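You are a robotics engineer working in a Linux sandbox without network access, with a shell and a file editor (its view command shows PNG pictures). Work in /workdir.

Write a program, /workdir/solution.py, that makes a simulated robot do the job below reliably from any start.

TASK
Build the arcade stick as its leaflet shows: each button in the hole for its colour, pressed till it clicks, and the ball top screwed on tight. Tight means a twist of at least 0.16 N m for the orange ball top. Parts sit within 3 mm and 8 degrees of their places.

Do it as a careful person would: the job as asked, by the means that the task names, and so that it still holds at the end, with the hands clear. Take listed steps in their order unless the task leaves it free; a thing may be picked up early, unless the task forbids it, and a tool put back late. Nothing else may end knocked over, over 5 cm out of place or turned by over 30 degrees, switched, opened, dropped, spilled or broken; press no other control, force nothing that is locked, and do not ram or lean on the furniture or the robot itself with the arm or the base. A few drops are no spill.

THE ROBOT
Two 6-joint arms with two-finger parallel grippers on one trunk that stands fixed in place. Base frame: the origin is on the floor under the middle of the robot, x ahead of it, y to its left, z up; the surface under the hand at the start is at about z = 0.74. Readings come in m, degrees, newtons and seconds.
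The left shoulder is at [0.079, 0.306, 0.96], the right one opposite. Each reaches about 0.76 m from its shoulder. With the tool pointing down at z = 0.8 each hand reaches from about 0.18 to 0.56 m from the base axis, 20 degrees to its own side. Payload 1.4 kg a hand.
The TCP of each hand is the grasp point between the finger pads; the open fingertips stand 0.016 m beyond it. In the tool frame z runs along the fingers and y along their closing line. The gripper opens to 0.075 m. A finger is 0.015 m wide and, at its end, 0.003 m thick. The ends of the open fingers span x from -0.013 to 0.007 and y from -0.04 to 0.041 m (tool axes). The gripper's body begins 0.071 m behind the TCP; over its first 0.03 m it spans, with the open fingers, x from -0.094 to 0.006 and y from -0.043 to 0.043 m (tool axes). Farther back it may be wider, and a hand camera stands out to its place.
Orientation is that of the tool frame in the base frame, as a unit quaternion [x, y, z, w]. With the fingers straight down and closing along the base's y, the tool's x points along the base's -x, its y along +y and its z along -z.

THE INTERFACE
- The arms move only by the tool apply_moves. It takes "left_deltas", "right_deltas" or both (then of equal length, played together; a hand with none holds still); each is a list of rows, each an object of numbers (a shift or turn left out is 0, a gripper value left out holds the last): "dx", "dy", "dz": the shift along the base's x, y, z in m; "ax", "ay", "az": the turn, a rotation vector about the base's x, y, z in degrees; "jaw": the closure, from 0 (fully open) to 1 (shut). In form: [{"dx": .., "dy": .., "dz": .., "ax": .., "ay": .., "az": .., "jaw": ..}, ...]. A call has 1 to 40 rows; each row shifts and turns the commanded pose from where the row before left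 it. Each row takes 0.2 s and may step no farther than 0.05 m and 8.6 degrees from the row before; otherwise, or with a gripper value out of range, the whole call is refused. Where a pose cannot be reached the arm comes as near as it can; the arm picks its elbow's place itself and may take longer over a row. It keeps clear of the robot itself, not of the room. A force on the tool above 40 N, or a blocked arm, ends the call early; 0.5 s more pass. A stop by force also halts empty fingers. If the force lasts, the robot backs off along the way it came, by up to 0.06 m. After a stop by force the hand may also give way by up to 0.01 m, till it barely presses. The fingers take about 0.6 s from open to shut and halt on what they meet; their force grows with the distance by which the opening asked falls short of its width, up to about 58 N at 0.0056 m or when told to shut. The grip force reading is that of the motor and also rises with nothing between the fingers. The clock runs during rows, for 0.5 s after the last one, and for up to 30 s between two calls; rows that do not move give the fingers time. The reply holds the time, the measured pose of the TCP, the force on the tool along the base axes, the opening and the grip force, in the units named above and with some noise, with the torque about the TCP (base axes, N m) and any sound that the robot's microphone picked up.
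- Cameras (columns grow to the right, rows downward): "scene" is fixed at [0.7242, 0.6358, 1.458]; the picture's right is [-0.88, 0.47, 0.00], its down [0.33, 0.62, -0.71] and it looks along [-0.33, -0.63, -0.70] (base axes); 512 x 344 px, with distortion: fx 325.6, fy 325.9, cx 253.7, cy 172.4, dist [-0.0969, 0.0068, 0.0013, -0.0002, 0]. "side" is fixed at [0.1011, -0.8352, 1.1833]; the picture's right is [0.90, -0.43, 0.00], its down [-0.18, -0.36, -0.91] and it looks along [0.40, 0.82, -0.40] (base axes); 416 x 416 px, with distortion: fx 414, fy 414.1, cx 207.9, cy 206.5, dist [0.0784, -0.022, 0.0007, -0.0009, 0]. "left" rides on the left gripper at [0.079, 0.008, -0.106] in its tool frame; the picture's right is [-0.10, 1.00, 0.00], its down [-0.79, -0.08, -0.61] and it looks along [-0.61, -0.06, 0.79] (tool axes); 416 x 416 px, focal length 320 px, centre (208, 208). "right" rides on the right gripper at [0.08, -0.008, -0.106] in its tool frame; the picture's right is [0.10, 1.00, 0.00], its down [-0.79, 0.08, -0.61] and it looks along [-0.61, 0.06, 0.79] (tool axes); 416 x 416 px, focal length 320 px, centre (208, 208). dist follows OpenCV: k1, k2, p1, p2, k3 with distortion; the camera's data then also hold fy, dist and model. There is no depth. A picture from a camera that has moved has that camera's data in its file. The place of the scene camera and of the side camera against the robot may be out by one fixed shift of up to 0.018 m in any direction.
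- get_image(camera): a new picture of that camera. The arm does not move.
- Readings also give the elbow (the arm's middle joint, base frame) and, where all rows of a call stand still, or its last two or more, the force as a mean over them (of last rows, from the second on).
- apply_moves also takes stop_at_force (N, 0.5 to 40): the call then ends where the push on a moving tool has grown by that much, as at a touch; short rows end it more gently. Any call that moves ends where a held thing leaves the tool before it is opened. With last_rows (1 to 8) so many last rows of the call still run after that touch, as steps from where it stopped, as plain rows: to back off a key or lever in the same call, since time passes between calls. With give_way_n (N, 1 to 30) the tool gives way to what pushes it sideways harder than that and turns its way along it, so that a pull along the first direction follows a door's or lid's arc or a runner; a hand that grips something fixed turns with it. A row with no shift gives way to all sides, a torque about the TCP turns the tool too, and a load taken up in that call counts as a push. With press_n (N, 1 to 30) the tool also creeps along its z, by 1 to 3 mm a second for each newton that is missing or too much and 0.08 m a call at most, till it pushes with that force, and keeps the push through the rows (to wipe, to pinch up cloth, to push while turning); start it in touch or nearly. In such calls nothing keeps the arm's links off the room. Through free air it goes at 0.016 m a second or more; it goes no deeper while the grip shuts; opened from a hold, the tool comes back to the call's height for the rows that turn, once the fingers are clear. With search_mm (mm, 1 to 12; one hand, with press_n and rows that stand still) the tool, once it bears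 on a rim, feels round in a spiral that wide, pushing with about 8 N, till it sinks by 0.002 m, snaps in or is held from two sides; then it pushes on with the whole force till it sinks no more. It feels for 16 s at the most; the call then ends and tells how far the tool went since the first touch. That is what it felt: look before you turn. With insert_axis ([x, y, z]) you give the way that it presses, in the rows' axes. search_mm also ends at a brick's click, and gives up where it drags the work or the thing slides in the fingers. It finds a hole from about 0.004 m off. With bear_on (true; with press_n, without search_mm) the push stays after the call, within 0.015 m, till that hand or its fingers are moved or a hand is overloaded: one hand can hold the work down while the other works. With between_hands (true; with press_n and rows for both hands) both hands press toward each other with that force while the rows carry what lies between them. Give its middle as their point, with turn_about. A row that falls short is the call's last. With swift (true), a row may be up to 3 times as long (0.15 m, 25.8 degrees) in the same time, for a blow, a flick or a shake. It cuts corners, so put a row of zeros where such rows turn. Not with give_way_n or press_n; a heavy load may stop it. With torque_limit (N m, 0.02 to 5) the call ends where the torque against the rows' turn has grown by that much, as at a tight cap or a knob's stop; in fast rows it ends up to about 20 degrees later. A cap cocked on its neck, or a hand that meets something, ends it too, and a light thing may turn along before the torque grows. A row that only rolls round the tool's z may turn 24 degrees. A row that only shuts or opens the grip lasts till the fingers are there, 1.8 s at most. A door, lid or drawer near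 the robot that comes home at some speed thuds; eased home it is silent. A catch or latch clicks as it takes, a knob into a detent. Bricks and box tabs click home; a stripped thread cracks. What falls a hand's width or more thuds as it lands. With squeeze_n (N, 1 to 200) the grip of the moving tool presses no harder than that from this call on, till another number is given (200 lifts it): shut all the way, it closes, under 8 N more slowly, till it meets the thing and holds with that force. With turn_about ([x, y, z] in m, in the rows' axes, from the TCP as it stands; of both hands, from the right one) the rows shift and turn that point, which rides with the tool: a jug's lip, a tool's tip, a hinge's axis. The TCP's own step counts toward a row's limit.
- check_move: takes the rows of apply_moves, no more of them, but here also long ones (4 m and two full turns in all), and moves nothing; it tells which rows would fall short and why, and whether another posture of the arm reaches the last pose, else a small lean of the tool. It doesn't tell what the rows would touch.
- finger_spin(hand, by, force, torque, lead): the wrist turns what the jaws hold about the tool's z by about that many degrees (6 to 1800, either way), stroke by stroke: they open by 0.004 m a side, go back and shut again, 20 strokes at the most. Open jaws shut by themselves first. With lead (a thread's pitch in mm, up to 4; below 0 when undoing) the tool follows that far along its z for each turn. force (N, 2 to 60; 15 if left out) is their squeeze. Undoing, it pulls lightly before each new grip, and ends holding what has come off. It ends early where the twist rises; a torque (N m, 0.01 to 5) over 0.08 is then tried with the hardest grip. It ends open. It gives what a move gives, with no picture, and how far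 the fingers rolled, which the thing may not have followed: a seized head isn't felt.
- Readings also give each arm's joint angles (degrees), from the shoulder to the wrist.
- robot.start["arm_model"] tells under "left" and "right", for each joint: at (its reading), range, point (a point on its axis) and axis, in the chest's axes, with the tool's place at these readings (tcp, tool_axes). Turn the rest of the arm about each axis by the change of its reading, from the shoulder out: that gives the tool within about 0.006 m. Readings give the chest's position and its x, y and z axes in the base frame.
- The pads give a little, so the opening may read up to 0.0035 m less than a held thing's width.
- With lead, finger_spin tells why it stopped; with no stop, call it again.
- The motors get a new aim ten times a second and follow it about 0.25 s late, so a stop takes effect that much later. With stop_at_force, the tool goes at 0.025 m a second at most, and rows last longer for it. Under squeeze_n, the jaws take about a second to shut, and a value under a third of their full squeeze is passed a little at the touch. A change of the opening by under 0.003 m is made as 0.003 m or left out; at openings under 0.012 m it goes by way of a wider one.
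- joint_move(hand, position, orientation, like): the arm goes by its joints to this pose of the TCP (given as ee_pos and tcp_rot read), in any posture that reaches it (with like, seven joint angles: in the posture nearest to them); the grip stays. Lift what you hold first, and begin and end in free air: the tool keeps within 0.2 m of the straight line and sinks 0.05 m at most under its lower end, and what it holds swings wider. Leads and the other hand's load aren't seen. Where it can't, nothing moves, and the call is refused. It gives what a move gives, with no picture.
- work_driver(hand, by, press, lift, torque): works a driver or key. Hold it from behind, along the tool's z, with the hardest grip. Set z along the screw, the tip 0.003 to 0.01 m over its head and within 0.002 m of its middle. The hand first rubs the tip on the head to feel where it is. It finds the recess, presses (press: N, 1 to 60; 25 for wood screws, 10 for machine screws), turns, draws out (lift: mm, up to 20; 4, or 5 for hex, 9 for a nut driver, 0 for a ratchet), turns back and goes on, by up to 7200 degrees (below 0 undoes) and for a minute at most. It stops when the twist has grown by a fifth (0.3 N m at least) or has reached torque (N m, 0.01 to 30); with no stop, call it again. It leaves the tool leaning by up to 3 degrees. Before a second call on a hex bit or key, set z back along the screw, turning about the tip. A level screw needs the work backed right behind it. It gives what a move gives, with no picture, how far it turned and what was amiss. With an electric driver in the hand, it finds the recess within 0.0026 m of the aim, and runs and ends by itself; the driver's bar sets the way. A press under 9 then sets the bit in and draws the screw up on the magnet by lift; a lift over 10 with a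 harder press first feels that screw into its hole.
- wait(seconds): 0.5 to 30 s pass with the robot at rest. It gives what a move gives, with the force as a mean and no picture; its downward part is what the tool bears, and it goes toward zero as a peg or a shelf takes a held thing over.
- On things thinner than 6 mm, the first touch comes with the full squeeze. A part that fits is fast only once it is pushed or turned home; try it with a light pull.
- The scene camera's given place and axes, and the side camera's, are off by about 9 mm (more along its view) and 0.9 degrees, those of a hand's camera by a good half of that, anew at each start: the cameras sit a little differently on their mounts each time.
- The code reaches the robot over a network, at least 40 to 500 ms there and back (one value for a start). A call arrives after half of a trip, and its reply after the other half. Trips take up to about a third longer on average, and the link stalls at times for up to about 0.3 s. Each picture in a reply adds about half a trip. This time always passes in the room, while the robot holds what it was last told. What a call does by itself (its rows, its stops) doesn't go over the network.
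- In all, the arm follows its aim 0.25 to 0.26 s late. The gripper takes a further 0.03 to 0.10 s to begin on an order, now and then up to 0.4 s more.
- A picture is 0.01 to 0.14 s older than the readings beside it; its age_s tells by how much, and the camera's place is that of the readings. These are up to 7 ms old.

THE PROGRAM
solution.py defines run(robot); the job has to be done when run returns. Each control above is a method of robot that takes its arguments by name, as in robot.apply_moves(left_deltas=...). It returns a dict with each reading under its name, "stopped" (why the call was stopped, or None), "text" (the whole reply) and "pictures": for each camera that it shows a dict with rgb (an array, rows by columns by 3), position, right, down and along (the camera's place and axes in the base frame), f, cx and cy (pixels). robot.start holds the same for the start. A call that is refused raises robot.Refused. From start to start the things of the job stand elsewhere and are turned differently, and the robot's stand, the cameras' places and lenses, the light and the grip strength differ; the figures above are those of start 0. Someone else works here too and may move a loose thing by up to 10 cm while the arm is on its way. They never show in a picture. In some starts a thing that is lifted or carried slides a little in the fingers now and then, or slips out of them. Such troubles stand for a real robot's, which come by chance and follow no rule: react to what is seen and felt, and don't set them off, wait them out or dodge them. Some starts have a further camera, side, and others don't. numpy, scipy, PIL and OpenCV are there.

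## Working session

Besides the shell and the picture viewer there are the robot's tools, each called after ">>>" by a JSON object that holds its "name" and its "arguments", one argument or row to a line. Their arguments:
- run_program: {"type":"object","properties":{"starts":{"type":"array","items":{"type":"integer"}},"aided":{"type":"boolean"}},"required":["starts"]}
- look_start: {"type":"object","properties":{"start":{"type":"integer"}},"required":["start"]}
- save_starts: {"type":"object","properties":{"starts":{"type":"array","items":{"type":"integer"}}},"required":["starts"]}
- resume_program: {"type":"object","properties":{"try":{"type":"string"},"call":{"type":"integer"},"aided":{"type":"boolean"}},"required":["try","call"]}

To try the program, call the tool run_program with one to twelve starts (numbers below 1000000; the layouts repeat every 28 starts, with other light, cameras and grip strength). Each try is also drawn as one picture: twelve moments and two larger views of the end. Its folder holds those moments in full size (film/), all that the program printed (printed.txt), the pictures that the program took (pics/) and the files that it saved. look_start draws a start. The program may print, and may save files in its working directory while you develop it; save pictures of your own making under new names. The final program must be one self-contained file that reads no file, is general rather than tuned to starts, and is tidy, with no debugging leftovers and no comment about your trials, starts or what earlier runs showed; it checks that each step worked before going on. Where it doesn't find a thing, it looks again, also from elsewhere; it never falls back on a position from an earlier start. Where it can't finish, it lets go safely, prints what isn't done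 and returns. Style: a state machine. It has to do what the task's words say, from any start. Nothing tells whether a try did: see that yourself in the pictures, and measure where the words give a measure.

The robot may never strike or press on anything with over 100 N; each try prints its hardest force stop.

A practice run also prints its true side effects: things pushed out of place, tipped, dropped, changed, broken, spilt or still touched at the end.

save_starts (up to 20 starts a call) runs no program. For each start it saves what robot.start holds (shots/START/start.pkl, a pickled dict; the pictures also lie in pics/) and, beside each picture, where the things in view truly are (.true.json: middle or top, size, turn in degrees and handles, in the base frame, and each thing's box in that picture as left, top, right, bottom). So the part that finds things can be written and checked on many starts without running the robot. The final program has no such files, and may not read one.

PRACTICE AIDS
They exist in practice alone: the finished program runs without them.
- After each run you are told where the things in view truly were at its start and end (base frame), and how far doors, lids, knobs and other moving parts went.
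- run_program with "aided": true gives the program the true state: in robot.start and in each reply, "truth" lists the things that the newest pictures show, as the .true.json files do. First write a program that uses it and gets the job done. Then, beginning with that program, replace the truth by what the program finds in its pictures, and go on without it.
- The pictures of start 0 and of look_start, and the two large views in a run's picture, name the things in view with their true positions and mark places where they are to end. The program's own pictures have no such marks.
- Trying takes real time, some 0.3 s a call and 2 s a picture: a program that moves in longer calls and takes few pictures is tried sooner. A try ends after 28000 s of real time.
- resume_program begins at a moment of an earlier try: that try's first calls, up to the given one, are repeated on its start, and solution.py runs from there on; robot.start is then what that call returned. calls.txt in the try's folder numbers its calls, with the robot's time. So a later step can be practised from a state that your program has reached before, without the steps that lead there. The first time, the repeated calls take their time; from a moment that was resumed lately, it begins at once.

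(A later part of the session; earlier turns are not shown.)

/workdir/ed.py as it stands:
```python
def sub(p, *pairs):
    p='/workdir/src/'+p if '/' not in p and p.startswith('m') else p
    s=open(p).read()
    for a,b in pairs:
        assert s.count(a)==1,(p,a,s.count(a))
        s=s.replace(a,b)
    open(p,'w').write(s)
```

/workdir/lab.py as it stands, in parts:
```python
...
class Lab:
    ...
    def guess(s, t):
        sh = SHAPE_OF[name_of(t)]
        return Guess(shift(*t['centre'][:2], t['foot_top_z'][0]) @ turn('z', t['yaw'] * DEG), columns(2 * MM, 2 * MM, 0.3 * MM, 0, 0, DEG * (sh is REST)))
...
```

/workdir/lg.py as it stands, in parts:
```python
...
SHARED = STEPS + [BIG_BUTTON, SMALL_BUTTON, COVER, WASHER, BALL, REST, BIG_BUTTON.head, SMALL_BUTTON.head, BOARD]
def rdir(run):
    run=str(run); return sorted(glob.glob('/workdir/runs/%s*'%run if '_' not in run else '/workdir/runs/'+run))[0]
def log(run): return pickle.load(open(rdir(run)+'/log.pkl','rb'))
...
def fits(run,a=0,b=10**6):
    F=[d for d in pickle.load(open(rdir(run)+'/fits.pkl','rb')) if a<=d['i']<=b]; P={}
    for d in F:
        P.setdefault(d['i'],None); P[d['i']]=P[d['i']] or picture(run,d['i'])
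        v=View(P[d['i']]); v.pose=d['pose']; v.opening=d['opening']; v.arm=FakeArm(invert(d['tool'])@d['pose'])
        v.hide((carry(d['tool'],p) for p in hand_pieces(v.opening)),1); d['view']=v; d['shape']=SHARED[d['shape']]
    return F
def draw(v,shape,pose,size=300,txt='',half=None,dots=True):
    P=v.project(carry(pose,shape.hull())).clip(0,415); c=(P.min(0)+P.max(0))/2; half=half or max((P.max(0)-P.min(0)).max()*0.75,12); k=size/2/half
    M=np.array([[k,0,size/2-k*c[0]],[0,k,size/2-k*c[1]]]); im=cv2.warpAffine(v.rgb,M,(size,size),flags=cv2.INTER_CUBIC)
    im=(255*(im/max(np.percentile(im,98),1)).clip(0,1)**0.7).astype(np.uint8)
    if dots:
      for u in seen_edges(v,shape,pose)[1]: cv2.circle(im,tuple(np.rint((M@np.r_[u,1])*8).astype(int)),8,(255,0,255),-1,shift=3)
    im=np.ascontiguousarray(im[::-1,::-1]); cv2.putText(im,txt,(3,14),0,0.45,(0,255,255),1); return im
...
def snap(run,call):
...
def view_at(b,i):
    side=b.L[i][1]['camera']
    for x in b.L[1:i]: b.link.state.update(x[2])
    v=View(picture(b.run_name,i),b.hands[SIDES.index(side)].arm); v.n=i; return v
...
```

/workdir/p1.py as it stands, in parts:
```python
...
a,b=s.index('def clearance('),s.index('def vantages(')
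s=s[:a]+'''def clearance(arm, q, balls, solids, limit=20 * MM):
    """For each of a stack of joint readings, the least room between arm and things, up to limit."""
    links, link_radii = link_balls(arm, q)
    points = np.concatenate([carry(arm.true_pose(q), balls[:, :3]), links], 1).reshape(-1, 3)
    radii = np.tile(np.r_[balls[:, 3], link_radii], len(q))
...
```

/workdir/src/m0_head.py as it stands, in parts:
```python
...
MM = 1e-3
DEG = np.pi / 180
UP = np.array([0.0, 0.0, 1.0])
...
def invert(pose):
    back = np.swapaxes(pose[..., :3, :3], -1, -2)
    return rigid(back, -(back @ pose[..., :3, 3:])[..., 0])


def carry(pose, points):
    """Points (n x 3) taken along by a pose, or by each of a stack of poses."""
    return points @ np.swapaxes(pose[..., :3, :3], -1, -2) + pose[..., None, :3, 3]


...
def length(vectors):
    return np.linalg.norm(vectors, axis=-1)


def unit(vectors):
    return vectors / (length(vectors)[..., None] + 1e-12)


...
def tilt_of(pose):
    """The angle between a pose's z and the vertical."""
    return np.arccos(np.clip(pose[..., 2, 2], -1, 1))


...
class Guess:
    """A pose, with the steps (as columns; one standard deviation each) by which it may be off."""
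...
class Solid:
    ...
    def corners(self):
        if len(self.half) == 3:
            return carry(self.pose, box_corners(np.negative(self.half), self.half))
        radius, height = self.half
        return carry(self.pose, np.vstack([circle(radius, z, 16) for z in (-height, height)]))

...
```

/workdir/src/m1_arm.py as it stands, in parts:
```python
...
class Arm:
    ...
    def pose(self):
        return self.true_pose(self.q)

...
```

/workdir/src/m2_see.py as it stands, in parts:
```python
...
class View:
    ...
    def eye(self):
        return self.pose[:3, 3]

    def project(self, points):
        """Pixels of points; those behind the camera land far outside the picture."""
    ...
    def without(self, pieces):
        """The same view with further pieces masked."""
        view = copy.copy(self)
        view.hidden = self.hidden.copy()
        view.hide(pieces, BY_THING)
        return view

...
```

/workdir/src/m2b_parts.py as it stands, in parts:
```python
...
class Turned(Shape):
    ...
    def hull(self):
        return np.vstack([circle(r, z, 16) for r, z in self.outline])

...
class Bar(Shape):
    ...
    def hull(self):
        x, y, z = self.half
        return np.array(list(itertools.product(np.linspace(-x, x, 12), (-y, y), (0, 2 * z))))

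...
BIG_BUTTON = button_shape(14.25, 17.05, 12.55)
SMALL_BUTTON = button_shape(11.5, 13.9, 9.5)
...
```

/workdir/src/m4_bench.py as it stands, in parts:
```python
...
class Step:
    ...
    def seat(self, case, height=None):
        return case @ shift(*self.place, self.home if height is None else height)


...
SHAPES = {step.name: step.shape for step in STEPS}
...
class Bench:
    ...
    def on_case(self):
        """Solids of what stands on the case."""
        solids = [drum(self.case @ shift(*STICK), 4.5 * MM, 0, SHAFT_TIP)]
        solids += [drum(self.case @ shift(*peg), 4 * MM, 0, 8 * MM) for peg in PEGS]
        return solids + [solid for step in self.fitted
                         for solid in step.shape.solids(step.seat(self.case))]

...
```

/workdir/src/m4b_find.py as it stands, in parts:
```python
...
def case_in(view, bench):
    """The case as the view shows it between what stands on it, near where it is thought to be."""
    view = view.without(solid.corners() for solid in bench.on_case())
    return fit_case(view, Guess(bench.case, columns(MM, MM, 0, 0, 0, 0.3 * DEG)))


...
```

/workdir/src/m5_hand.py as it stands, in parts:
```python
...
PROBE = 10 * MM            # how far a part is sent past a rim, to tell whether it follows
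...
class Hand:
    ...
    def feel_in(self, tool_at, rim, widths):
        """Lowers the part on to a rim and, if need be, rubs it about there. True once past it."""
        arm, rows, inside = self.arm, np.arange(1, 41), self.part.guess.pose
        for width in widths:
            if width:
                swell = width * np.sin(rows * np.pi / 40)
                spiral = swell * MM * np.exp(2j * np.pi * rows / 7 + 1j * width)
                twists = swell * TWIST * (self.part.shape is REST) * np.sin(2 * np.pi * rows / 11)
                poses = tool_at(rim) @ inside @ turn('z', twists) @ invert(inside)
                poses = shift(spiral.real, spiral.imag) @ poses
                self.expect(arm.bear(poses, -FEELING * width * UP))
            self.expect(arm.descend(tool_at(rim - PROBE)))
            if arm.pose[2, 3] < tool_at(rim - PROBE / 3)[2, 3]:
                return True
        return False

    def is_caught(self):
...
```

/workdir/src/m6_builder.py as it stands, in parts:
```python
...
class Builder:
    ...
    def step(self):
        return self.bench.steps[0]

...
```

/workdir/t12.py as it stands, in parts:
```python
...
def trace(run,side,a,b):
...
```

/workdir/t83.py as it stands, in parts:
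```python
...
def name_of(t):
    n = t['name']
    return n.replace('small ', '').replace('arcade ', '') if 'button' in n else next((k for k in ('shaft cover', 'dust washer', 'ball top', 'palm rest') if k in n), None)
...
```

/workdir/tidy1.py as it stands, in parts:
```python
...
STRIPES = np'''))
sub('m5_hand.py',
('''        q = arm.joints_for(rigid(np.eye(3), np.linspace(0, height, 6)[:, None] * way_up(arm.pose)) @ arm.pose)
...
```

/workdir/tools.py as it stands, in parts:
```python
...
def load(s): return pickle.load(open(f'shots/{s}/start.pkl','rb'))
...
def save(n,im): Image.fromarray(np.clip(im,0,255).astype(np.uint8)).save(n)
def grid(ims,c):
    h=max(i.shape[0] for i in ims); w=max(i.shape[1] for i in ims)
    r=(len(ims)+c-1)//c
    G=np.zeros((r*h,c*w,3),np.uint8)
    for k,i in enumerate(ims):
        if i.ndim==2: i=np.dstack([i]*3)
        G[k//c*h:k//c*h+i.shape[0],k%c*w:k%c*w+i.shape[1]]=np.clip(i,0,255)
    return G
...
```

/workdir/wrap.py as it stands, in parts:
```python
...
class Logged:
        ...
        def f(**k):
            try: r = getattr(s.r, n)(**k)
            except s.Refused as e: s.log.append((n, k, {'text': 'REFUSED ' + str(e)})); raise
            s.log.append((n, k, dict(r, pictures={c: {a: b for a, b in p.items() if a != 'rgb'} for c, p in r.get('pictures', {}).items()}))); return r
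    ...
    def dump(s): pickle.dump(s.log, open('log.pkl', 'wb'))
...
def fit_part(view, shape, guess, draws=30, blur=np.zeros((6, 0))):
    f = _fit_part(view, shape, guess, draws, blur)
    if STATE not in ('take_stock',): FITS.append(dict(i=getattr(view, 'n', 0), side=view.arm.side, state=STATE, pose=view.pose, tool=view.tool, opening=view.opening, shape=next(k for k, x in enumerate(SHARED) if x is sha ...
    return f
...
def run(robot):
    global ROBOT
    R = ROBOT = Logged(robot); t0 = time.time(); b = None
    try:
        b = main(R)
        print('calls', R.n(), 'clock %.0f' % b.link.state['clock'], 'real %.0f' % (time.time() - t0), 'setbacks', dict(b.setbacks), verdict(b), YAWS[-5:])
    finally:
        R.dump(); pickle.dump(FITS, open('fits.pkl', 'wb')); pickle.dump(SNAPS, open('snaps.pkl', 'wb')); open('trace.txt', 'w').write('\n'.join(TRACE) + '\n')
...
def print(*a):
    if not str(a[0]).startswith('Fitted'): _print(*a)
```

View /workdir/v/a.png

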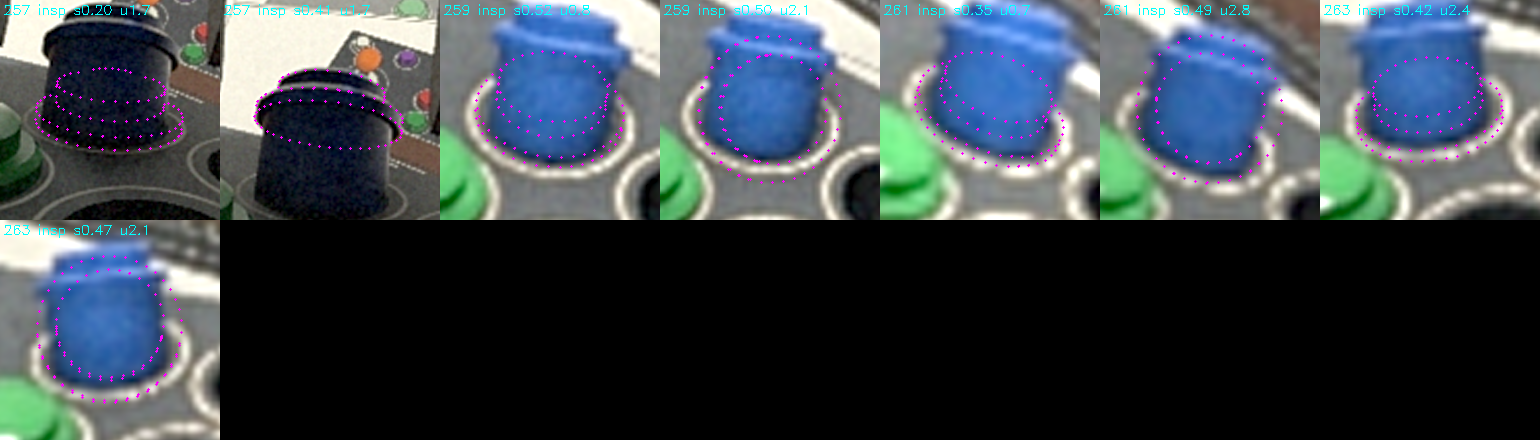

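```bash
cd /workdir && python3 - <<'EOF'
from lg import *
F=fits('045_start159',239,247)
ims=[draw(F[0]['view'],F[0]['shape'],F[0]['seen'],380,'raw',half=62,dots=False)]+[draw(d['view'],d['shape'],d['seen'],380,'%d s%.2f u%.1f'%(d['i'],d['score'],d['surprise']),half=62) for d in F[:3]]
ims+=[draw(F[3]['view'],F[3]['shape'],F[3]['seen'],380,'raw',half=62,dots=False)]+[draw(d['view'],d['shape'],d['seen'],380,'%d s%.2f u%.1f'%(d['i'],d['score'],d['surprise']),half=62) for d in F[3:6]]
save('v/a.png',grid(ims,4))
EOF
sed -n 140,268p src/m2b_parts.py
```

```text
def button_shape(body, flange, cap):
    head = [(flange, 21), (flange, 23.8), (cap, 25.6), (cap, 29.9), (cap / 2, 32.2), (0, 33)]
    shape = Turned([(body, 0), (body, 21)] + head, grip=22.5, smooth=(1, 6))
    shape.head = Turned(head, grip=22.5, smooth=(4,))
    shape.stands, shape.lies = (0.0, np.pi), (np.arctan2(21, flange - body),)
    return shape


BIG_BUTTON = button_shape(14.25, 17.05, 12.55)
SMALL_BUTTON = button_shape(11.5, 13.9, 9.5)
COVER = Turned([(7.05, 0), (7.05, 31.2)], grip=23, bore=4.8)
COVER.lies = (np.pi / 2,)
WASHER = Turned([(21.1, 0), (21.1, 2.5)], grip=1.25, bore=7.8)
WASHER.leans = list(itertools.product(range(0, 360, 45), (15, 35)))
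BALL = Ball(17.5, 15.5)
REST = Bar((220, 40, 17), 5)
REST.leans = [(0, tilt) for tilt in range(-24, 25, 6)]

# The washer comes on a board, lying on two rails that run along the board's x.
BOARD = Bar((124, 112, 4), 0.5)
RAILS_HALF, RAILS_HEIGHT, RAILS_PLACE = np.array([16.5, 12]) * MM, 14 * MM, 28 * MM


def edge_field(view):
    """For each pixel, the direction (as a doubled angle) and the clearness of its colour edge."""
    if view.field is None:
        smooth = cv2.GaussianBlur(view.rgb, (0, 0), 0.8)
        across, down = (cv2.Sobel(smooth, cv2.CV_32F, *order) / 8 for order in ((1, 0), (0, 1)))
        power = (across ** 2 + down ** 2).sum(2)
        floor = 4 * np.median(power) + (0.025 * smooth.mean(2)) ** 2
        field = np.dstack([(across ** 2 - down ** 2).sum(2), 2 * (across * down).sum(2)])
        view.field = field / (power + floor)[..., None]
    return view.field


def seen_edges(view, shape, pose):
    """The part's edges that the view shows: points on the part, pixels, normals and weights."""
    points, tangents, weights = shape.edges(carry(invert(pose), view.eye[None])[0])
    places = carry(pose, points)
    pixels, normals = normals_of(view, places, tangents @ pose[:3, :3].T)
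    seen = view.shows(pixels, 2)
    if view.arm:
        local = carry(invert(view.tool), places)
        seen |= ((abs(local[:, 1]) < view.opening / 2 + 2 * MM) & view.shows(pixels, 2, BY_THING)
                 & (pixels[:, 1] < 0.8 * view.size[1]))
    return points[seen], pixels[seen], normals[seen], weights[seen]


def doubled(normals):
    return np.c_[normals[:, 0] ** 2 - normals[:, 1] ** 2, 2 * normals[:, 0] * normals[:, 1]]


def edge_score(view, shape, pose):
    """How well (up to 1) the picture bears out the part's edges."""
    _, pixels, normals, weights = seen_edges(view, shape, pose)
    if len(pixels) < 8:
        return 0.0
    field = sample(edge_field(view), pixels[None], cv2.INTER_LINEAR)[0]
    return float((field * doubled(normals)).sum(1) @ weights / (weights.sum() + 3))


def lock_on_part(view, shape, guess, draws):
    """Tries poses of a part within the guess; returns those whose edges best meet the picture's."""
    origin, doubt = guess.pose[:3, 3], guess.doubt
    along = unit(origin - view.eye)
    across = doubt[:3] - np.outer(along, along @ doubt[:3])
    spread = np.linalg.norm(across, 2) * view.focal[0] / length(origin - view.eye)
    slide = int(np.clip(3 * spread, 2, 45))
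    field = np.pad(edge_field(view), [(slide, slide)] * 2 + [(0, 0)])
    windows = np.lib.stride_tricks.sliding_window_view(field, (2 * slide + 1,) * 2, (0, 1))
    offsets = np.arange(-slide, slide + 1)
    far = 0.008 * (offsets[:, None] ** 2 + offsets ** 2) / max(spread, 1) ** 2
    steps = np.random.default_rng(0).normal(size=(draws, doubt.shape[1])) * 1.2
    steps[0] = 0
    results = []
    for step, pose in zip(steps, displaced(guess.pose, steps @ doubt.T)):
        pose[:3, 3] = origin + along * ((pose[:3, 3] - origin) @ along)
        points, tangents, weights = shape.edges(carry(invert(pose), view.eye[None])[0])
        pixels, normals = normals_of(view, carry(pose, points), tangents @ pose[:3, :3].T)
        inside = view.frames(pixels, 0)
        if inside.sum() < 8:
            continue
        u, v = np.rint(pixels[inside]).astype(int).T
        pattern = doubled(normals[inside]) * weights[inside, None] / (weights[inside].sum() + 3)
        score = np.einsum('nkij,nk->ij', windows[v, u], pattern.astype(np.float32))
        score = score - far - 0.002 * (step ** 2).sum()
        row, column = np.unravel_index(score.argmax(), score.shape)
        middle = pixels[inside].mean(0)
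        old, new = view.rays([middle, middle + [column - slide, row - slide]])
        reach = length(carry(pose, points[inside]) - view.eye).mean()
        results.append((score.max(), shift(*(new - old) * reach) @ pose))
    return best_of(results, min(1 + draws // 15, 3))


def edge_finder(shape):
    def find_edges(view, pose, reach):
        points, pixels, normals, _ = seen_edges(view, shape, pose)
        if not len(points):
            return Edges(points, pixels, normals, 0)
        offsets = np.arange(-reach - 1.5, reach + 1.51, 0.5)
        values = profiles(view.rgb, pixels, normals, offsets)
        steps = length(values[:, 4:] - values[:, :-4])
        offsets = offsets[2:-2]
        summit = (steps >= np.roll(steps, 1, 1)) & (steps >= np.roll(steps, -1, 1))
        summit[:, [0, -1]] = False
        best = (steps * summit * np.exp(-0.7 * (offsets / reach) ** 2)).argmax(1)
        _, offset = peaks(steps * (abs(offsets - offsets[best, None]) < 0.6), offsets)
        found = pixels + offset[:, None] * normals
        field = sample(edge_field(view), found[None], cv2.INTER_LINEAR)[0]
        good = summit.any(1) & ((field * doubled(normals)).sum(1) > 0.25)
        return Edges(points[good], found[good], normals[good], len(good))
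    return find_edges


def fit_part(view, shape, guess, draws=30, blur=np.zeros((6, 0))):
    """The pose of a part that is expected within the guess, with its edge score.

    The columns of blur are steps by which the camera's own pose makes the part seem off. Besides,
    a part's distance is told by its size, which glare and softness make look a little off.
    """
    farther = (guess.pose[:3, 3] - view.eye) * 0.2 * MM / max(shape.width, shape.height)
    blur = Guess(guess.pose, np.r_[farther, 0, 0, 0][:, None]).widened(blur).doubt
    starts = lock_on_part(view, shape, guess.widened(blur), draws) or [guess.pose]
    fits = [fit_model([view], guess, edge_finder(shape), (2.5, 2, 1.5, 1.5), start, blur)
            for start in starts]
    for fit in fits:
        fit.score = edge_score(view, shape, fit.seen)
    return max(fits, key=lambda fit: fit.merit)
```

View /workdir/v/a.png

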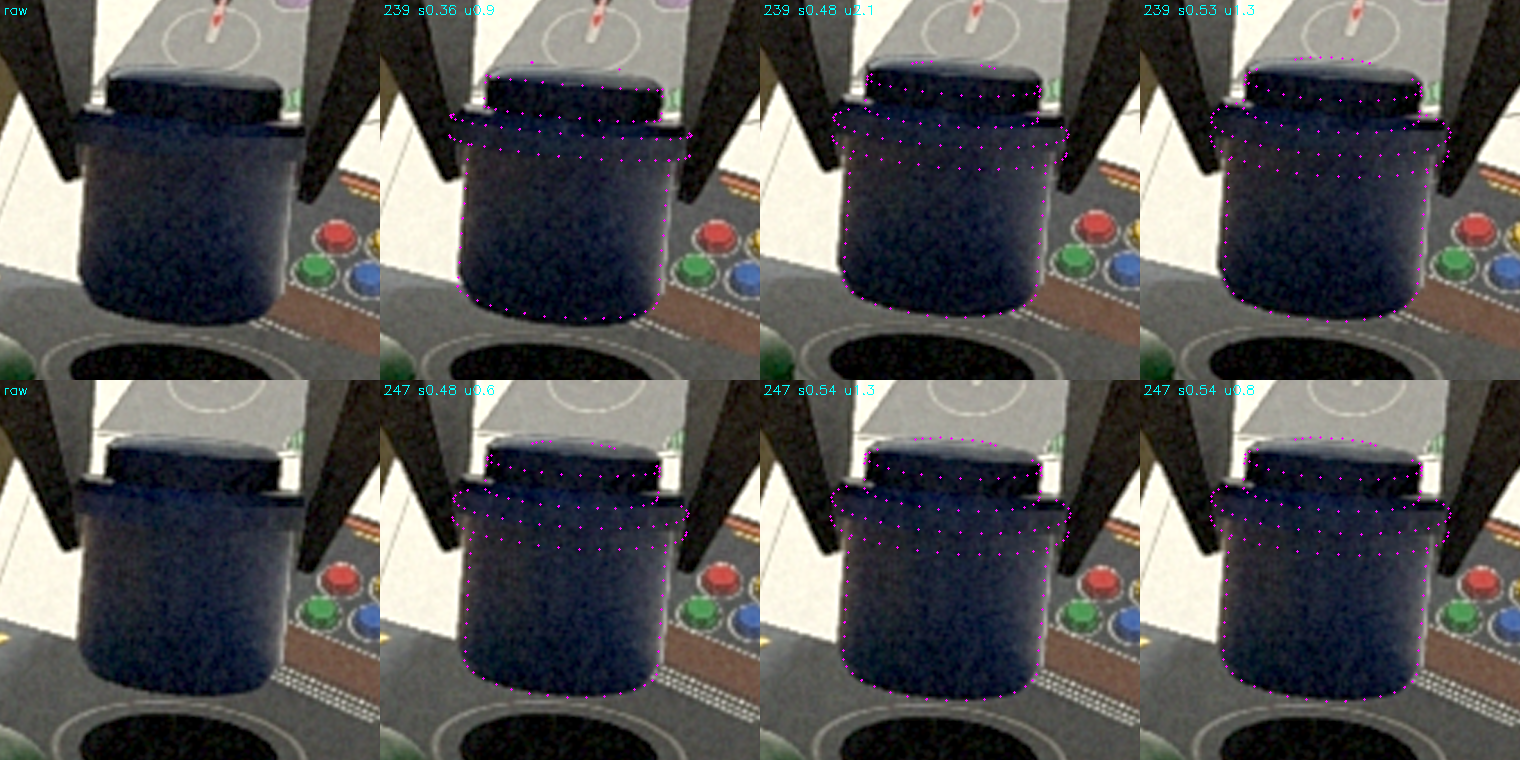

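```bash
cd /workdir && cat > t97.py <<'EOF'
from t83 import *
def one(run):
    L=log(run); F=pickle.load(open(rdir(run)+'/fits.pkl','rb')); out=[]; name=None
    lines=[l for l in open(rdir(run)+'/trace.txt') if 'colour' not in l]
    for k,l in enumerate(lines):
        if '===' in l: name=l.split('=== ')[1].split(' SET')[0].strip()
        w=l.split()
        if len(w)>1 and w[1]=='bring' and '-' in w[0]:
            a,b=map(int,w[0].split('-')); f=[d for d in F if a<d['i']<=b and d['state']=='bring']
            if len(f)<3: continue
            i=f[0]['i']; lean=180-tilt_of(f[0]['tool'])/DEG
            m=[d['score']-0.004*d['surprise']**2-h for d,h in zip(f[:3],(0,0.1,0.22))]; best=int(np.argmax(m))
            rubs=sum(1 for j in range(i,b+1) if L[j][0]=='apply_moves' and len([v for kk,v in L[j][1].items() if 'deltas' in kk][0])>=39)
            # truth: held part against the case
            T=L[i][2].get('truth') or []; p=carry(f[0]['seen'],np.array([[0,0,SHAPES[name].height/2]]))[0]
            t=min((t for t in T if name_of(t)==name),key=lambda t:length(t['centre']-p),default=None)
            errs=[carry(d['seen'],np.array([[0,0,SHAPES[name].height/2]]))[0]-t['centre'] for d in f[:3]] if t else [np.full(3,np.nan)]*3
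            out.append(dict(run=run,name=name,i=i,lean=lean,m=m,best=best,rubs=rubs,rounds=len(f)//3,setback='SETBACK' in l or any('SETBACK' in x for x in lines[k+1:k+3] if 'choose' not in x),errs=errs,tilt=t and t['tilt'],tilts=[tilt_of(d['seen'])/DEG for d in f[:3]],out=unit((p-f[0]['pose'][:3,3])*[1,1,0])))
    return out
if __name__=='__main__':
    runs=[os.path.basename(r) for k in sys.argv[1:] for r in sorted(glob.glob('/workdir/runs/%s_*'%k))]
    with mp.Pool(2) as p: R=sum(p.map(one,runs,1),[])
    pickle.dump(R,open('t97.pkl','wb'))
    for kind in ('button','cover','washer','ball','rest'):
      for lo,hi in ((0,15),(15,27),(27,37),(37,43),(43,70)):
        X=[x for x in R if kind in x['name'] and lo<=x['lean']<hi]
        if X: print(kind,lo,hi,'n',len(X),'rubs',np.bincount([min(x['rubs'],3) for x in X],minlength=4),'rounds>1',sum(x['rounds']>1 for x in X),'slip hyp',np.bincount([x['best'] for x in X],minlength=3),'setback',sum(x['setback'] for x in X))
    for x in R:
        if x['best'] or x['rounds']>1 or x['rubs']>1 and 'button' in x['name']: print(x['run'],x['name'][:9],x['i'],'lean %.0f'%x['lean'],np.round(x['m'],2),'rubs',x['rubs'],'rounds',x['rounds'],'SB'*x['setback'],'err along',np.round([e@x['out']*1e3 for e in x['errs']],1),'tilt',x['tilt'],np.round(x['tilts']))
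EOF
OMP_NUM_THREADS=1 python3 t97.py 034 035 038 044 045
```

```text
button 0 15 n 137 rubs [121  12   0   4] rounds>1 1 slip hyp [137   0   0] setback 2
button 15 27 n 51 rubs [47  1  3  0] rounds>1 2 slip hyp [49  2  0] setback 0
button 27 37 n 27 rubs [27  0  0  0] rounds>1 0 slip hyp [27  0  0] setback 0
button 37 43 n 9 rubs [9 0 0 0] rounds>1 0 slip hyp [9 0 0] setback 0
button 43 70 n 9 rubs [3 4 0 2] rounds>1 1 slip hyp [7 2 0] setback 1
cover 0 15 n 17 rubs [8 4 3 2] rounds>1 4 slip hyp [16  1  0] setback 0
cover 15 27 n 2 rubs [2 0 0 0] rounds>1 0 slip hyp [2 0 0] setback 0
cover 27 37 n 2 rubs [2 0 0 0] rounds>1 0 slip hyp [2 0 0] setback 0
washer 0 15 n 12 rubs [5 3 1 3] rounds>1 4 slip hyp [8 4 0] setback 0
washer 15 27 n 3 rubs [3 0 0 0] rounds>1 0 slip hyp [2 1 0] setback 0
washer 27 37 n 4 rubs [0 1 2 1] rounds>1 1 slip hyp [2 2 0] setback 0
washer 37 43 n 1 rubs [1 0 0 0] rounds>1 0 slip hyp [1 0 0] setback 0
washer 43 70 n 2 rubs [1 0 0 1] rounds>1 1 slip hyp [2 0 0] setback 0
ball 0 15 n 16 rubs [9 1 4 2] rounds>1 4 slip hyp [16  0  0] setback 0
ball 15 27 n 3 rubs [2 1 0 0] rounds>1 0 slip hyp [3 0 0] setback 0
ball 27 37 n 3 rubs [3 0 0 0] rounds>1 0 slip hyp [3 0 0] setback 0
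rest 0 15 n 15 rubs [ 0 13  2  0] rounds>1 0 slip hyp [15  0  0] setback 0
rest 15 27 n 5 rubs [0 5 0 0] rounds>1 0 slip hyp [5 0 0] setback 0
rest 27 37 n 1 rubs [0 1 0 0] rounds>1 0 slip hyp [1 0 0] setback 0
034_start20 white but 113 lean 0 [0.78 0.68 0.56] rubs 6 rounds 1 SB err along [-2.9 -6.  -6.2] tilt 1 [1. 0. 0.]
034_start20 white but 140 lean 0 [0.56 0.48 0.36] rubs 6 rounds 1 SB err along [ 1.2 -1.  -1.1] tilt 0 [1. 0. 0.]
035_start55 blue butt 265 lean 10 [0.59 0.5  0.36] rubs 4 rounds 1  err along [ 0.6 -1.  -0.2] tilt 1 [0. 0. 0.]
035_start61 green but 223 lean 20 [0.41 0.39 0.31] rubs 2 rounds 1  err along [1.8 2.1 0.9] tilt 0 [1. 1. 0.]
038_start84 purple bu 132 lean 56 [0.37 0.4  0.26] rubs 5 rounds 1  err along [1.  3.5 0.2] tilt 1 [ 0. 11.  0.]
044_start141 dust wash 441 lean 25 [0.13 0.55 0.43] rubs 0 rounds 1  err along [0.3 1.2 1.2] tilt 0 [0. 1. 1.]
044_start142 dust wash 392 lean 0 [0.32 0.78 0.66] rubs 3 rounds 2  err along [ 1.9 -1.5 -1.5] tilt 0 [0. 0. 0.]
044_start142 ball top 458 lean 4 [0.61 0.53 0.41] rubs 2 rounds 2  err along [-1.6 -0.3 -0.5] tilt 0 [0. 0. 2.]
044_start143 shaft cov 377 lean 5 [0.37 0.32 0.2 ] rubs 2 rounds 2  err along [1.2 2.7 2.8] tilt 1 [1. 2. 7.]
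044_start144 dust wash 397 lean 10 [0.81 0.77 0.65] rubs 3 rounds 2  err along [-2.5 -2.6 -2.6] tilt 2 [0. 0. 0.]
044_start145 green but 209 lean 21 [0.5  0.4  0.28] rubs 2 rounds 2  err along [1.8 1.8 1.9] tilt 1 [0. 1. 1.]
044_start146 purple bu 133 lean 20 [0.4  0.41 0.29] rubs 0 rounds 1  err along [1.5 2.7 2.7] tilt 1 [0. 2. 2.]
044_start146 dust wash 414 lean 10 [0.18 0.77 0.65] rubs 1 rounds 1  err along [ 3.4 -0.  -0. ] tilt 1 [0. 0. 1.]
044_start147 dust wash 453 lean 10 [0.74 0.75 0.63] rubs 2 rounds 2  err along [-0.5 -1.1 -1.1] tilt 1 [1. 0. 0.]
044_start150 green but 253 lean 24 [0.45 0.37 0.25] rubs 2 rounds 2  err along [0.4 0.4 0.4] tilt 1 [1. 1. 1.]
044_start158 shaft cov 417 lean 0 [0.28 0.34 0.23] rubs 2 rounds 1  err along [0.3 3.5 3.6] tilt 0 [0. 2. 2.]
044_start158 dust wash 454 lean 30 [0.66 0.57 0.45] rubs 2 rounds 2  err along [0.4 1.  1. ] tilt 1 [0. 1. 1.]
045_start151 dust wash 385 lean 50 [0.43 0.36 0.25] rubs 3 rounds 2  err along [-2.3 -1.3 -1.4] tilt 1 [1. 1. 1.]
045_start153 red butto 358 lean 5 [0.7  0.61 0.49] rubs 3 rounds 2  err along [-1.3 -1.3 -1.3] tilt 0 [0. 0. 0.]
045_start153 dust wash 484 lean 30 [0.35 0.6  0.48] rubs 2 rounds 1  err along [-1.2  1.4  1.4] tilt 0 [4. 1. 1.]
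045_start154 shaft cov 385 lean 10 [0.54 0.44 0.32] rubs 3 rounds 2  err along [-1.4 -1.2 -1.2] tilt 1 [0. 0. 0.]
045_start154 ball top 452 lean 1 [0.63 0.54 0.35] rubs 4 rounds 3  err along [-2.5 -0.1 -1.8] tilt 1 [1. 1. 3.]
045_start157 shaft cov 389 lean 5 [0.57 0.48 0.36] rubs 2 rounds 2  err along [-2.9 -2.9 -2.9] tilt 0 [1. 1. 1.]
045_start157 dust wash 422 lean 5 [-0.02  0.7   0.58] rubs 3 rounds 2  err along [5.6 0.6 0.6] tilt 2 [0. 1. 1.]
045_start157 ball top 488 lean 5 [0.67 0.59 0.44] rubs 2 rounds 2  err along [0.5 0.8 0.2] tilt 1 [0. 0. 6.]
045_start159 blue butt 239 lean 50 [0.36 0.36 0.31] rubs 4 rounds 2 SB err along [2.6 6.8 4.9] tilt 0 [0. 5. 9.]
045_start159 ball top 465 lean 5 [0.69 0.62 0.48] rubs 2 rounds 2  err along [0.3 1.3 0.7] tilt 2 [1. 1. 3.]
045_start160 dust wash 412 lean 36 [0.45 0.51 0.39] rubs 1 rounds 1  err along [-2.7 -0.2 -0.3] tilt 1 [0. 0. 0.]
045_start162 red butto 309 lean 15 [0.08 0.39 0.27] rubs 0 rounds 1  err along [0.6 1.6 1.6] tilt 0 [1. 2. 2.]
045_start163 shaft cov 401 lean 0 [0.38 0.31 0.2 ] rubs 3 rounds 2  err along [1.5 2.4 3. ] tilt 0 [1. 1. 2.]
```

```bash
cd /workdir && cat > t98.py <<'EOF'
# replay the in-hand fits with other size blurs; error of the held part along the view, against truth, relative to the fitted case
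from t83 import *
import core
R=[x for x in pickle.load(open('t97.pkl','rb')) if x['run'][:3] in ('044','045','038') and ('button' in x['name'] or 'cover' in x['name'])]
def refit(view,shape,guess,draws,size):
    farther=(guess.pose[:3,3]-view.eye)*np.sqrt(max(size**2-(0.2*MM)**2,1e-12))/max(shape.width,shape.height)
    return fit_part(view,shape,guess,draws,np.r_[farther,0,0,0][:,None])
def one(run):
    b=snap(run,10**6); L=b.L; out=[]; F=pickle.load(open(rdir(run)+'/fits.pkl','rb'))
    for x in R:
        if x['run']!=run: continue
        f=[d for d in F if d['i']==x['i']][:3]; v=view_at(b,x['i']); v.pose=f[0]['pose']; shape=SHAPES[x['name']]; T=L[x['i']][2]['truth']
        mid=np.array([[0,0,shape.height/2]]); p=carry(f[0]['seen'],mid)[0]
        t=min((t for t in T if name_of(t)==x['name']),key=lambda t:length(t['centre']-p),default=None); c=[t for t in T if 'case' in t['name']]
        if t is None or not c: continue
        s=snap(run,x['i']); cf=case_in(v.without([carry(f[0]['seen'],shape.hull())]),s.bench)
        if cf is None: continue
        off=(cf.pose@invert(s.bench.case)@np.r_[p,1])[:3]-p+np.r_[s.bench.case[:2,3]-c[0]['centre'][:2],0]
        res=[]
        for size in (0.2,0.4,0.6,0.9):
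            fs=[refit(v,shape,Guess(*d['guess']),d['draws'],size*MM) for d in f]; k=int(np.argmax([a.merit-h for a,h in zip(fs,(0,0.1,0.22))]))
            res.append((k,(carry(fs[k].pose,mid)[0]-off-t['centre'])@x['out']*1e3,(carry(fs[0].seen,mid)[0]-off-t['centre'])@unit(p-v.eye)*1e3))
        out.append((x['run'],x['name'],x['i'],x['lean'],np.arccos(abs(unit(p-v.eye)[2]))/DEG,np.array(res)))
    return out
if __name__=='__main__':
    with mp.Pool(2) as p: O=sum(p.map(one,sorted({x['run'] for x in R}),1),[])
    pickle.dump(O,open('t98.pkl','wb'))
    for kind in ('button','cover'):
      for lo,hi in ((0,15),(15,27),(27,37),(37,43),(43,70)):
        X=np.array([o[5] for o in O if kind in o[1] and lo<=o[3]<hi])
        if len(X): print(kind,lo,hi,len(X),'slips',(X[:,:,0]>0).sum(0),'mean',X[:,:,1].mean(0).round(1),'sd',X[:,:,1].std(0).round(2),'max',abs(X[:,:,1]).max(0).round(1),'seen bias',X[:,-1,2].mean().round(1),X[:,-1,2].std().round(1))
    for o in O:
        if o[3]>43 or o[5][:,0].any(): print(o[0],o[1],o[2],'%.0f %.0f'%o[3:5],o[5][:,0],o[5][:,1].round(1),o[5][-1,2].round(1))
EOF
time OMP_NUM_THREADS=1 python3 t98.py
```

```text
button 0 15 134 slips [0 0 0 0] mean [0.7 0.7 0.6 0.6] sd [0.6  0.6  0.61 0.61] max [2.3 2.1 2.  2. ] seen bias 1.1 1.3
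button 15 27 50 slips [2 1 2 3] mean [1.2 1.2 1.2 1.2] sd [0.78 0.82 0.86 0.87] max [2.8 2.9 3.  3. ] seen bias 1.0 1.8
button 27 37 27 slips [0 0 0 0] mean [1.2 1.2 1.2 1.2] sd [0.69 0.68 0.7  0.72] max [2.8 2.4 2.4 2.5] seen bias 0.9 1.1
button 37 43 9 slips [0 0 0 0] mean [2.  2.1 2.2 2.2] sd [0.73 0.59 0.56 0.56] max [3.2 2.9 3.  3.1] seen bias 1.2 1.8
button 43 70 9 slips [2 1 1 1] mean [0.7 0.4 0.5 0.7] sd [2.17 1.34 1.51 1.63] max [5.9 2.4 3.3 3.9] seen bias -0.3 1.5
cover 0 15 17 slips [1 1 0 0] mean [-0.  -0.1 -0.2 -0.2] sd [0.83 0.78 0.69 0.69] max [1.8 1.8 1.8 1.8] seen bias 0.5 1.3
cover 15 27 2 slips [0 0 0 0] mean [ 0.1 -0.  -0.1 -0.1] sd [0.86 0.84 0.83 0.83] max [1.  0.9 0.9 1. ] seen bias 1.0 1.2
cover 27 37 2 slips [0 0 0 0] mean [ 0.  -0.3 -0.4 -0.4] sd [0.55 0.63 0.66 0.67] max [0.6 0.9 1.  1.1] seen bias 1.2 0.4
038_start84 purple button 132 56 89 [1. 1. 1. 1.] [2.1 2.2 3.3 3.9] -2.5
044_start141 purple button 175 45 79 [0. 0. 0. 0.] [0.5 0.4 0.4 0.4] 0.5
044_start141 red button 351 55 88 [0. 0. 0. 0.] [-1.9 -1.8 -1.8 -1.8] -2.2
044_start146 purple button 133 20 55 [1. 0. 1. 1.] [2.3 1.8 2.1 1.8] 0.1
044_start149 green button 231 59 89 [0. 0. 0. 0.] [-0.5  0.2 -0.2  0.1] 1.0
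044_start150 red button 160 25 61 [0. 0. 0. 1.] [1.5 1.6 1.6 1.6] -1.1
044_start158 shaft cover 417 0 34 [1. 1. 0. 0.] [ 1.8  1.4 -0.2 -0.2] 4.4
045_start153 yellow button 204 50 81 [0. 0. 0. 0.] [-1.2 -1.2 -1.3 -1.3] -1.1
045_start156 blue button 232 51 83 [0. 0. 0. 0.] [0.3 0.3 0.6 0.7] -2.0
045_start159 green button 214 45 77 [0. 0. 0. 0.] [1.5 1.3 1.3 1.2] 1.8
045_start159 blue button 239 50 83 [1. 0. 0. 0.] [5.9 2.4 2.2 2.4] 0.4
045_start159 yellow button 385 45 77 [0. 0. 0. 0.] [-0.5 -0.3  0.3  0.2] 1.1
045_start162 red button 309 15 49 [1. 1. 1. 1.] [0.8 1.1 1.3 1.5] -8.6
real	3m29.774s
user	6m48.210s
sys	0m0.854s
```

```bash
cd /workdir && python3 - <<'EOF'
from ed import sub
sub('m2b_parts.py',("view.eye) * 0.2 * MM / max","view.eye) * 0.35 * MM / max"))
sub('m5_hand.py',('''        arm, rows, inside = self.arm, np.arange(1, 41), self.part.guess.pose
        for width in widths:''','''        arm, rows, inside = self.arm, np.arange(1, 41), self.part.guess.pose
        past = tool_at(rim - PROBE / 3)[2, 3]
        for width in widths:'''),('''            if arm.pose[2, 3] < tool_at(rim - PROBE / 3)[2, 3]:
                return True
        return False
''','''            if arm.pose[2, 3] < past:
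                return True
            if width == widths[0]:
                past = min(past, arm.pose[2, 3] - PROBE / 4)
        return False
'''))
EOF
ls runs | cut -c1-3 | uniq -c | tail -14 | tr '\n' ' '
cat > t99.py <<'EOF'
from t83 import *
def one(run):
    try:
        L=log(run); F=pickle.load(open(rdir(run)+'/fits.pkl','rb')); S=pickle.load(open(rdir(run)+'/snaps.pkl','rb'))
        if not any(k[1]=='take_stock' for k in S): return []
    except Exception: return []
    out=[]
    for d,e in zip(F,F[1:]):
        if d['draws']==4 and SHARED[d['shape']] in (BIG_BUTTON.head,SMALL_BUTTON.head):
            b=snap(run,d['i']); v=view_at(b,d['i']); st=b.step; seat=st.seat(b.bench.case)[:3,3]+st.shape.height/2*UP
            T=[t for x in L[d['i']-2:d['i']+1] for t in x[2].get('truth') or [] if name_of(t)==st.name]
            t=min(T[::-1],key=lambda t:round(length((t['centre']-seat)[:2])/0.02),default=None)
            dist=length(t['centre']-seat) if t else 9
            out.append(dict(run=run,i=d['i'],name=st.name,dist=dist,tilt=t and t['tilt'],truth=t,home=d,askew=e,state=d['state'],case=b.bench.case,done=b.progress))
    return out
if __name__=='__main__':
    runs=[os.path.basename(r) for k in range(34,46) for r in sorted(glob.glob('/workdir/runs/%03d_*'%k))]
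    with mp.Pool(2) as p: O=sum(p.map(one,runs,1),[])
    pickle.dump(O,open('t99.pkl','wb')); print(len(O))
    print(Counter((o['run'],o['name'],round(o['dist'],3),o['tilt']) for o in O if o['dist']>0.004))
EOF
time OMP_NUM_THREADS=1 python3 t99.py
```

```text
      1 032      12 033      12 034      12 035      12 036       1 037      12 038       1 039       1 040       1 041       1 042       1 043      12 044      12 045 1046
Counter({('036_start57', 'blue button', np.float64(0.169), 83): 36, ('036_start68', 'blue button', np.float64(0.089), 0): 36, ('036_start73', 'blue button', np.float64(0.09), 0): 36, ('036_start60', 'red button', np.float64(0.19), 86): 16, ('036_start73', 'red button', np.float64(0.181), 83): 12, ('035_start69', 'blue button', np.float64(0.089), 0): 8, ('036_start58', 'yellow button', np.float64(0.325), 180): 8, ('038_start78', 'green button', np.float64(0.015), 35): 7, ('038_start88', 'blue button', np.float64(0.017), 37): 6, ('035_start53', 'red button', np.float64(0.085), 0): 4, ('036_start56', 'red button', np.float64(0.236), 180): 4, ('036_start56', 'green button', np.float64(0.124), 83): 4, ('036_start58', 'blue button', np.float64(0.089), 0): 4, ('036_start59', 'green button', np.float64(0.239), 83): 4, ('036_start59', 'green button', np.float64(0.232), 83): 4, ('036_start59', 'blue button', np.float64(0.129), 180): 4, ('036_start60', 'red button', np.float64(0.181), 84): 4, ('036_start60', 'red button', np.float64(0.017), 88): 4, ('036_start62', 'red button', np.float64(0.179), 0): 4, ('036_start62', 'yellow button', np.float64(0.253), 83): 4, ('036_start64', 'yellow button', np.float64(0.132), 0): 4, ('036_start64', 'green button', np.float64(0.098), 0): 4, ('036_start66', 'white button', np.float64(0.104), 0): 4, ('036_start66', 'green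 button', np.float64(0.212), 0): 4, ('036_start67', 'purple button', np.float64(0.197), 0): 4, ('036_start67', 'green button', np.float64(0.099), 0): 4, ('036_start68', 'green button', np.float64(0.178), 180): 4, ('036_start68', 'green button', np.float64(0.207), 83): 4, ('036_start71', 'green button', np.float64(0.043), 0): 4, ('036_start71', 'green button', np.float64(0.098), 0): 4, ('038_start81', 'blue button', np.float64(0.013), 9): 4, ('038_start91', 'green button', np.float64(0.097), 0): 4, ('045_start153', 'green button', np.float64(0.098), 0): 4, ('045_start157', 'green button', np.float64(0.172), 0): 4, ('045_start159', 'blue button', np.float64(0.014), 32): 4, ('045_start159', 'blue button', np.float64(0.014), 21): 4, ('038_start88', 'blue button', np.float64(0.017), 38): 3, ('044_start141', 'purple button', np.float64(0.196), 83): 3, ('044_start158', 'blue button', np.float64(0.337), 0): 3, ('034_start32', 'red button', np.float64(0.004), 0): 2, ('038_start78', 'green button', np.float64(0.015), 34): 2, ('038_start78', 'green button', np.float64(0.015), 36): 2, ('045_start154', 'white button', np.float64(0.005), 0): 2, ('045_start159', 'blue button', np.float64(0.014), 24): 2, ('034_start32', 'white button', np.float64(0.004), 0): 1, ('034_start32', 'purple button', np.float64(0.004), 0): 1, ('034_start32', 'green button', np.float64(0.004), 0): 1, ('034_start32', 'blue button', np.float64(0.005), 0): 1, ('035_start52', 'white button', np.float64(0.005), 0): 1, ('035_start52', 'purple button', np.float64(0.004), 0): 1, ('035_start53', 'white button', np.float64(0.005), 0): 1, ('035_start53', 'purple button', np.float64(0.006), 0): 1, ('035_start53', 'red button', np.float64(0.004), 0): 1, ('035_start53', 'yellow button', np.float64(0.005), 0): 1, ('035_start53',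 'green button', np.float64(0.005), 0): 1, ('036_start60', 'red button', np.float64(0.017), 83): 1, ('036_start66', 'white button', np.float64(0.004), 0): 1, ('036_start66', 'purple button', np.float64(0.004), 0): 1, ('038_start78', 'green button', np.float64(0.014), 33): 1, ('038_start78', 'green button', np.float64(0.014), 34): 1, ('038_start80', 'white button', np.float64(0.006), 0): 1, ('038_start81', 'white button', np.float64(0.005), 0): 1, ('038_start88', 'white button', np.float64(0.005), 0): 1, ('038_start88', 'purple button', np.float64(0.005), 0): 1, ('038_start88', 'red button', np.float64(0.004), 0): 1, ('038_start88', 'yellow button', np.float64(0.005), 0): 1, ('038_start88', 'green button', np.float64(0.005), 0): 1, ('038_start88', 'blue button', np.float64(0.006), 0): 1, ('038_start88', 'green button', np.float64(0.004), 0): 1, ('038_start88', 'blue button', np.float64(0.017), 40): 1, ('038_start88', 'blue button', np.float64(0.017), 36): 1})
real	0m33.585s
user	1m1.151s
sys	0m2.788s
```

```bash
cd /workdir && cat > t100.py <<'EOF'
from t83 import *
O=[o for o in pickle.load(open('t99.pkl','rb')) if o['dist']<0.02]
def overflow(view,bench,step,seen,inner=3*MM,outer=8*MM,tol=0.5):
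    head=step.shape.head; points=carry(seen,head.hull())
    view=view.without(solid.corners() for solid in bench.on_case())
    inside=cv2.fillConvexPoly(0*view.hidden,cv2.convexHull(np.int32(view.project(points))),1)
    beyond=cv2.distanceTransform(1-inside,cv2.DIST_L2,3)*length(seen[:3,3]-view.eye)/view.focal[0]
    logs=np.log(cv2.GaussianBlur(view.rgb,(0,0),1)+8); band=(beyond>inner)&(beyond<outer)&(view.hidden==0)
    if (inside>view.hidden).sum()<10 or band.sum()<10: return np.nan,0,None
    own=np.median(logs[inside>view.hidden],0); rest=np.median(logs[band],0); w=np.eye(3)-0.27
    like=length((logs-own)@w)<tol*length((rest-own)@w)
    return like[band].mean(),length((rest-own)@w),(like&band,band)
def one(run):
    out=[]
    for o in O:
        if o['run']!=run: continue
        b=snap(run,o['home']['i']); v=view_at(b,o['i']); v.pose=o['home']['pose']
        s,c,m=overflow(v,b.bench,b.step,o['home']['seen'])
        im=None
        if m is not None and (s>0.08)!=(o['dist']>0.01):
            v.rgb=v.rgb.copy(); v.rgb[m[0]]=(255,0,255); im=draw(v,b.step.shape.head,o['home']['seen'],150,'%s %d %.2f'%(run[9:],o['i'],s),half=None or 2*0.017*320/length(o['home']['seen'][:3,3]-v.eye),dots=False)
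        out.append((run,o['i'],o['name'],o['dist']>0.01,s,c,o['home']['score'],o['askew']['score'],im))
    return out
if __name__=='__main__':
    with mp.Pool(2) as p: R=sum(p.map(one,sorted({o['run'] for o in O}),1),[])
    for n in ('white','purple','red','yellow','green','blue'):
        X=np.array([r[4:6] for r in R if not r[3] and n in r[2]]); print(n,len(X),np.nanpercentile(X[:,0],[50,90,97,100]).round(2),'contrast',np.nanpercentile(X[:,1],[0,5,50]).round(2))
    print([(r[0][9:],r[1],round(float(r[4]),2),round(r[6]-r[7],2)) for r in R if r[3]])
    ims=[r[8] for r in R if r[8] is not None]; print(len(ims)); save('v/a.png',grid(ims[::len(ims)//50+1],10))
EOF
time OMP_NUM_THREADS=1 python3 t100.py
```

```text
white 76 [0.   0.04 0.13 0.38] contrast [0.06 0.07 0.28]
purple 86 [0. 0. 0. 0.] contrast [0.39 0.49 0.59]
red 145 [0. 0. 0. 0.] contrast [0.77 0.9  1.14]
yellow 134 [0. 0. 0. 0.] contrast [0.85 1.   1.32]
green 163 [0. 0. 0. 0.] contrast [0.41 0.49 0.68]
blue 149 [0. 0. 0. 0.] contrast [0.51 0.61 0.81]
[('60', 407, 0.23, -0.07), ('60', 419, 0.24, -0.1), ('60', 431, 0.16, -0.05), ('60', 443, 0.24, -0.12), ('60', 445, 0.19, 0.04), ('78', 261, 0.15, -0.16), ('78', 263, 0.04, -0.02), ('78', 277, 0.21, -0.07), ('78', 289, 0.26, -0.07), ('78', 301, 0.27, -0.09), ('78', 315, 0.04, -0.04), ('78', 327, 0.15, -0.48), ('78', 329, 0.05, -0.08), ('78', 343, 0.02, -0.02), ('78', 355, 0.13, -0.31), ('78', 357, 0.03, -0.04), ('78', 369, 0.17, -0.15), ('78', 371, 0.03, -0.04), ('81', 253, 0.04, -0.16), ('81', 255, 0.03, -0.19), ('81', 257, 0.0, -0.2), ('81', 260, 0.03, -0.28), ('88', 314, 0.1, -0.09), ('88', 326, 0.0, -0.0), ('88', 338, 0.0, -0.01), ('88', 350, 0.0, -0.04), ('88', 362, 0.01, 0.02), ('88', 364, 0.01, -0.04), ('88', 366, 0.15, -0.04), ('88', 378, 0.0, -0.01),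 ('88', 390, 0.0, 0.02), ('88', 402, 0.0, 0.04), ('88', 414, 0.0, -0.02), ('159', 257, 0.21, -0.22), ('159', 259, 0.25, 0.02), ('159', 261, 0.27, -0.14), ('159', 263, 0.27, -0.05), ('159', 275, 0.26, -0.01), ('159', 277, 0.26, 0.05), ('159', 289, 0.29, -0.03), ('159', 291, 0.27, -0.08), ('159', 293, 0.29, -0.09), ('159', 295, 0.22, -0.0)]
23
real	0m24.987s
user	0m46.952s
sys	0m1.447s
```

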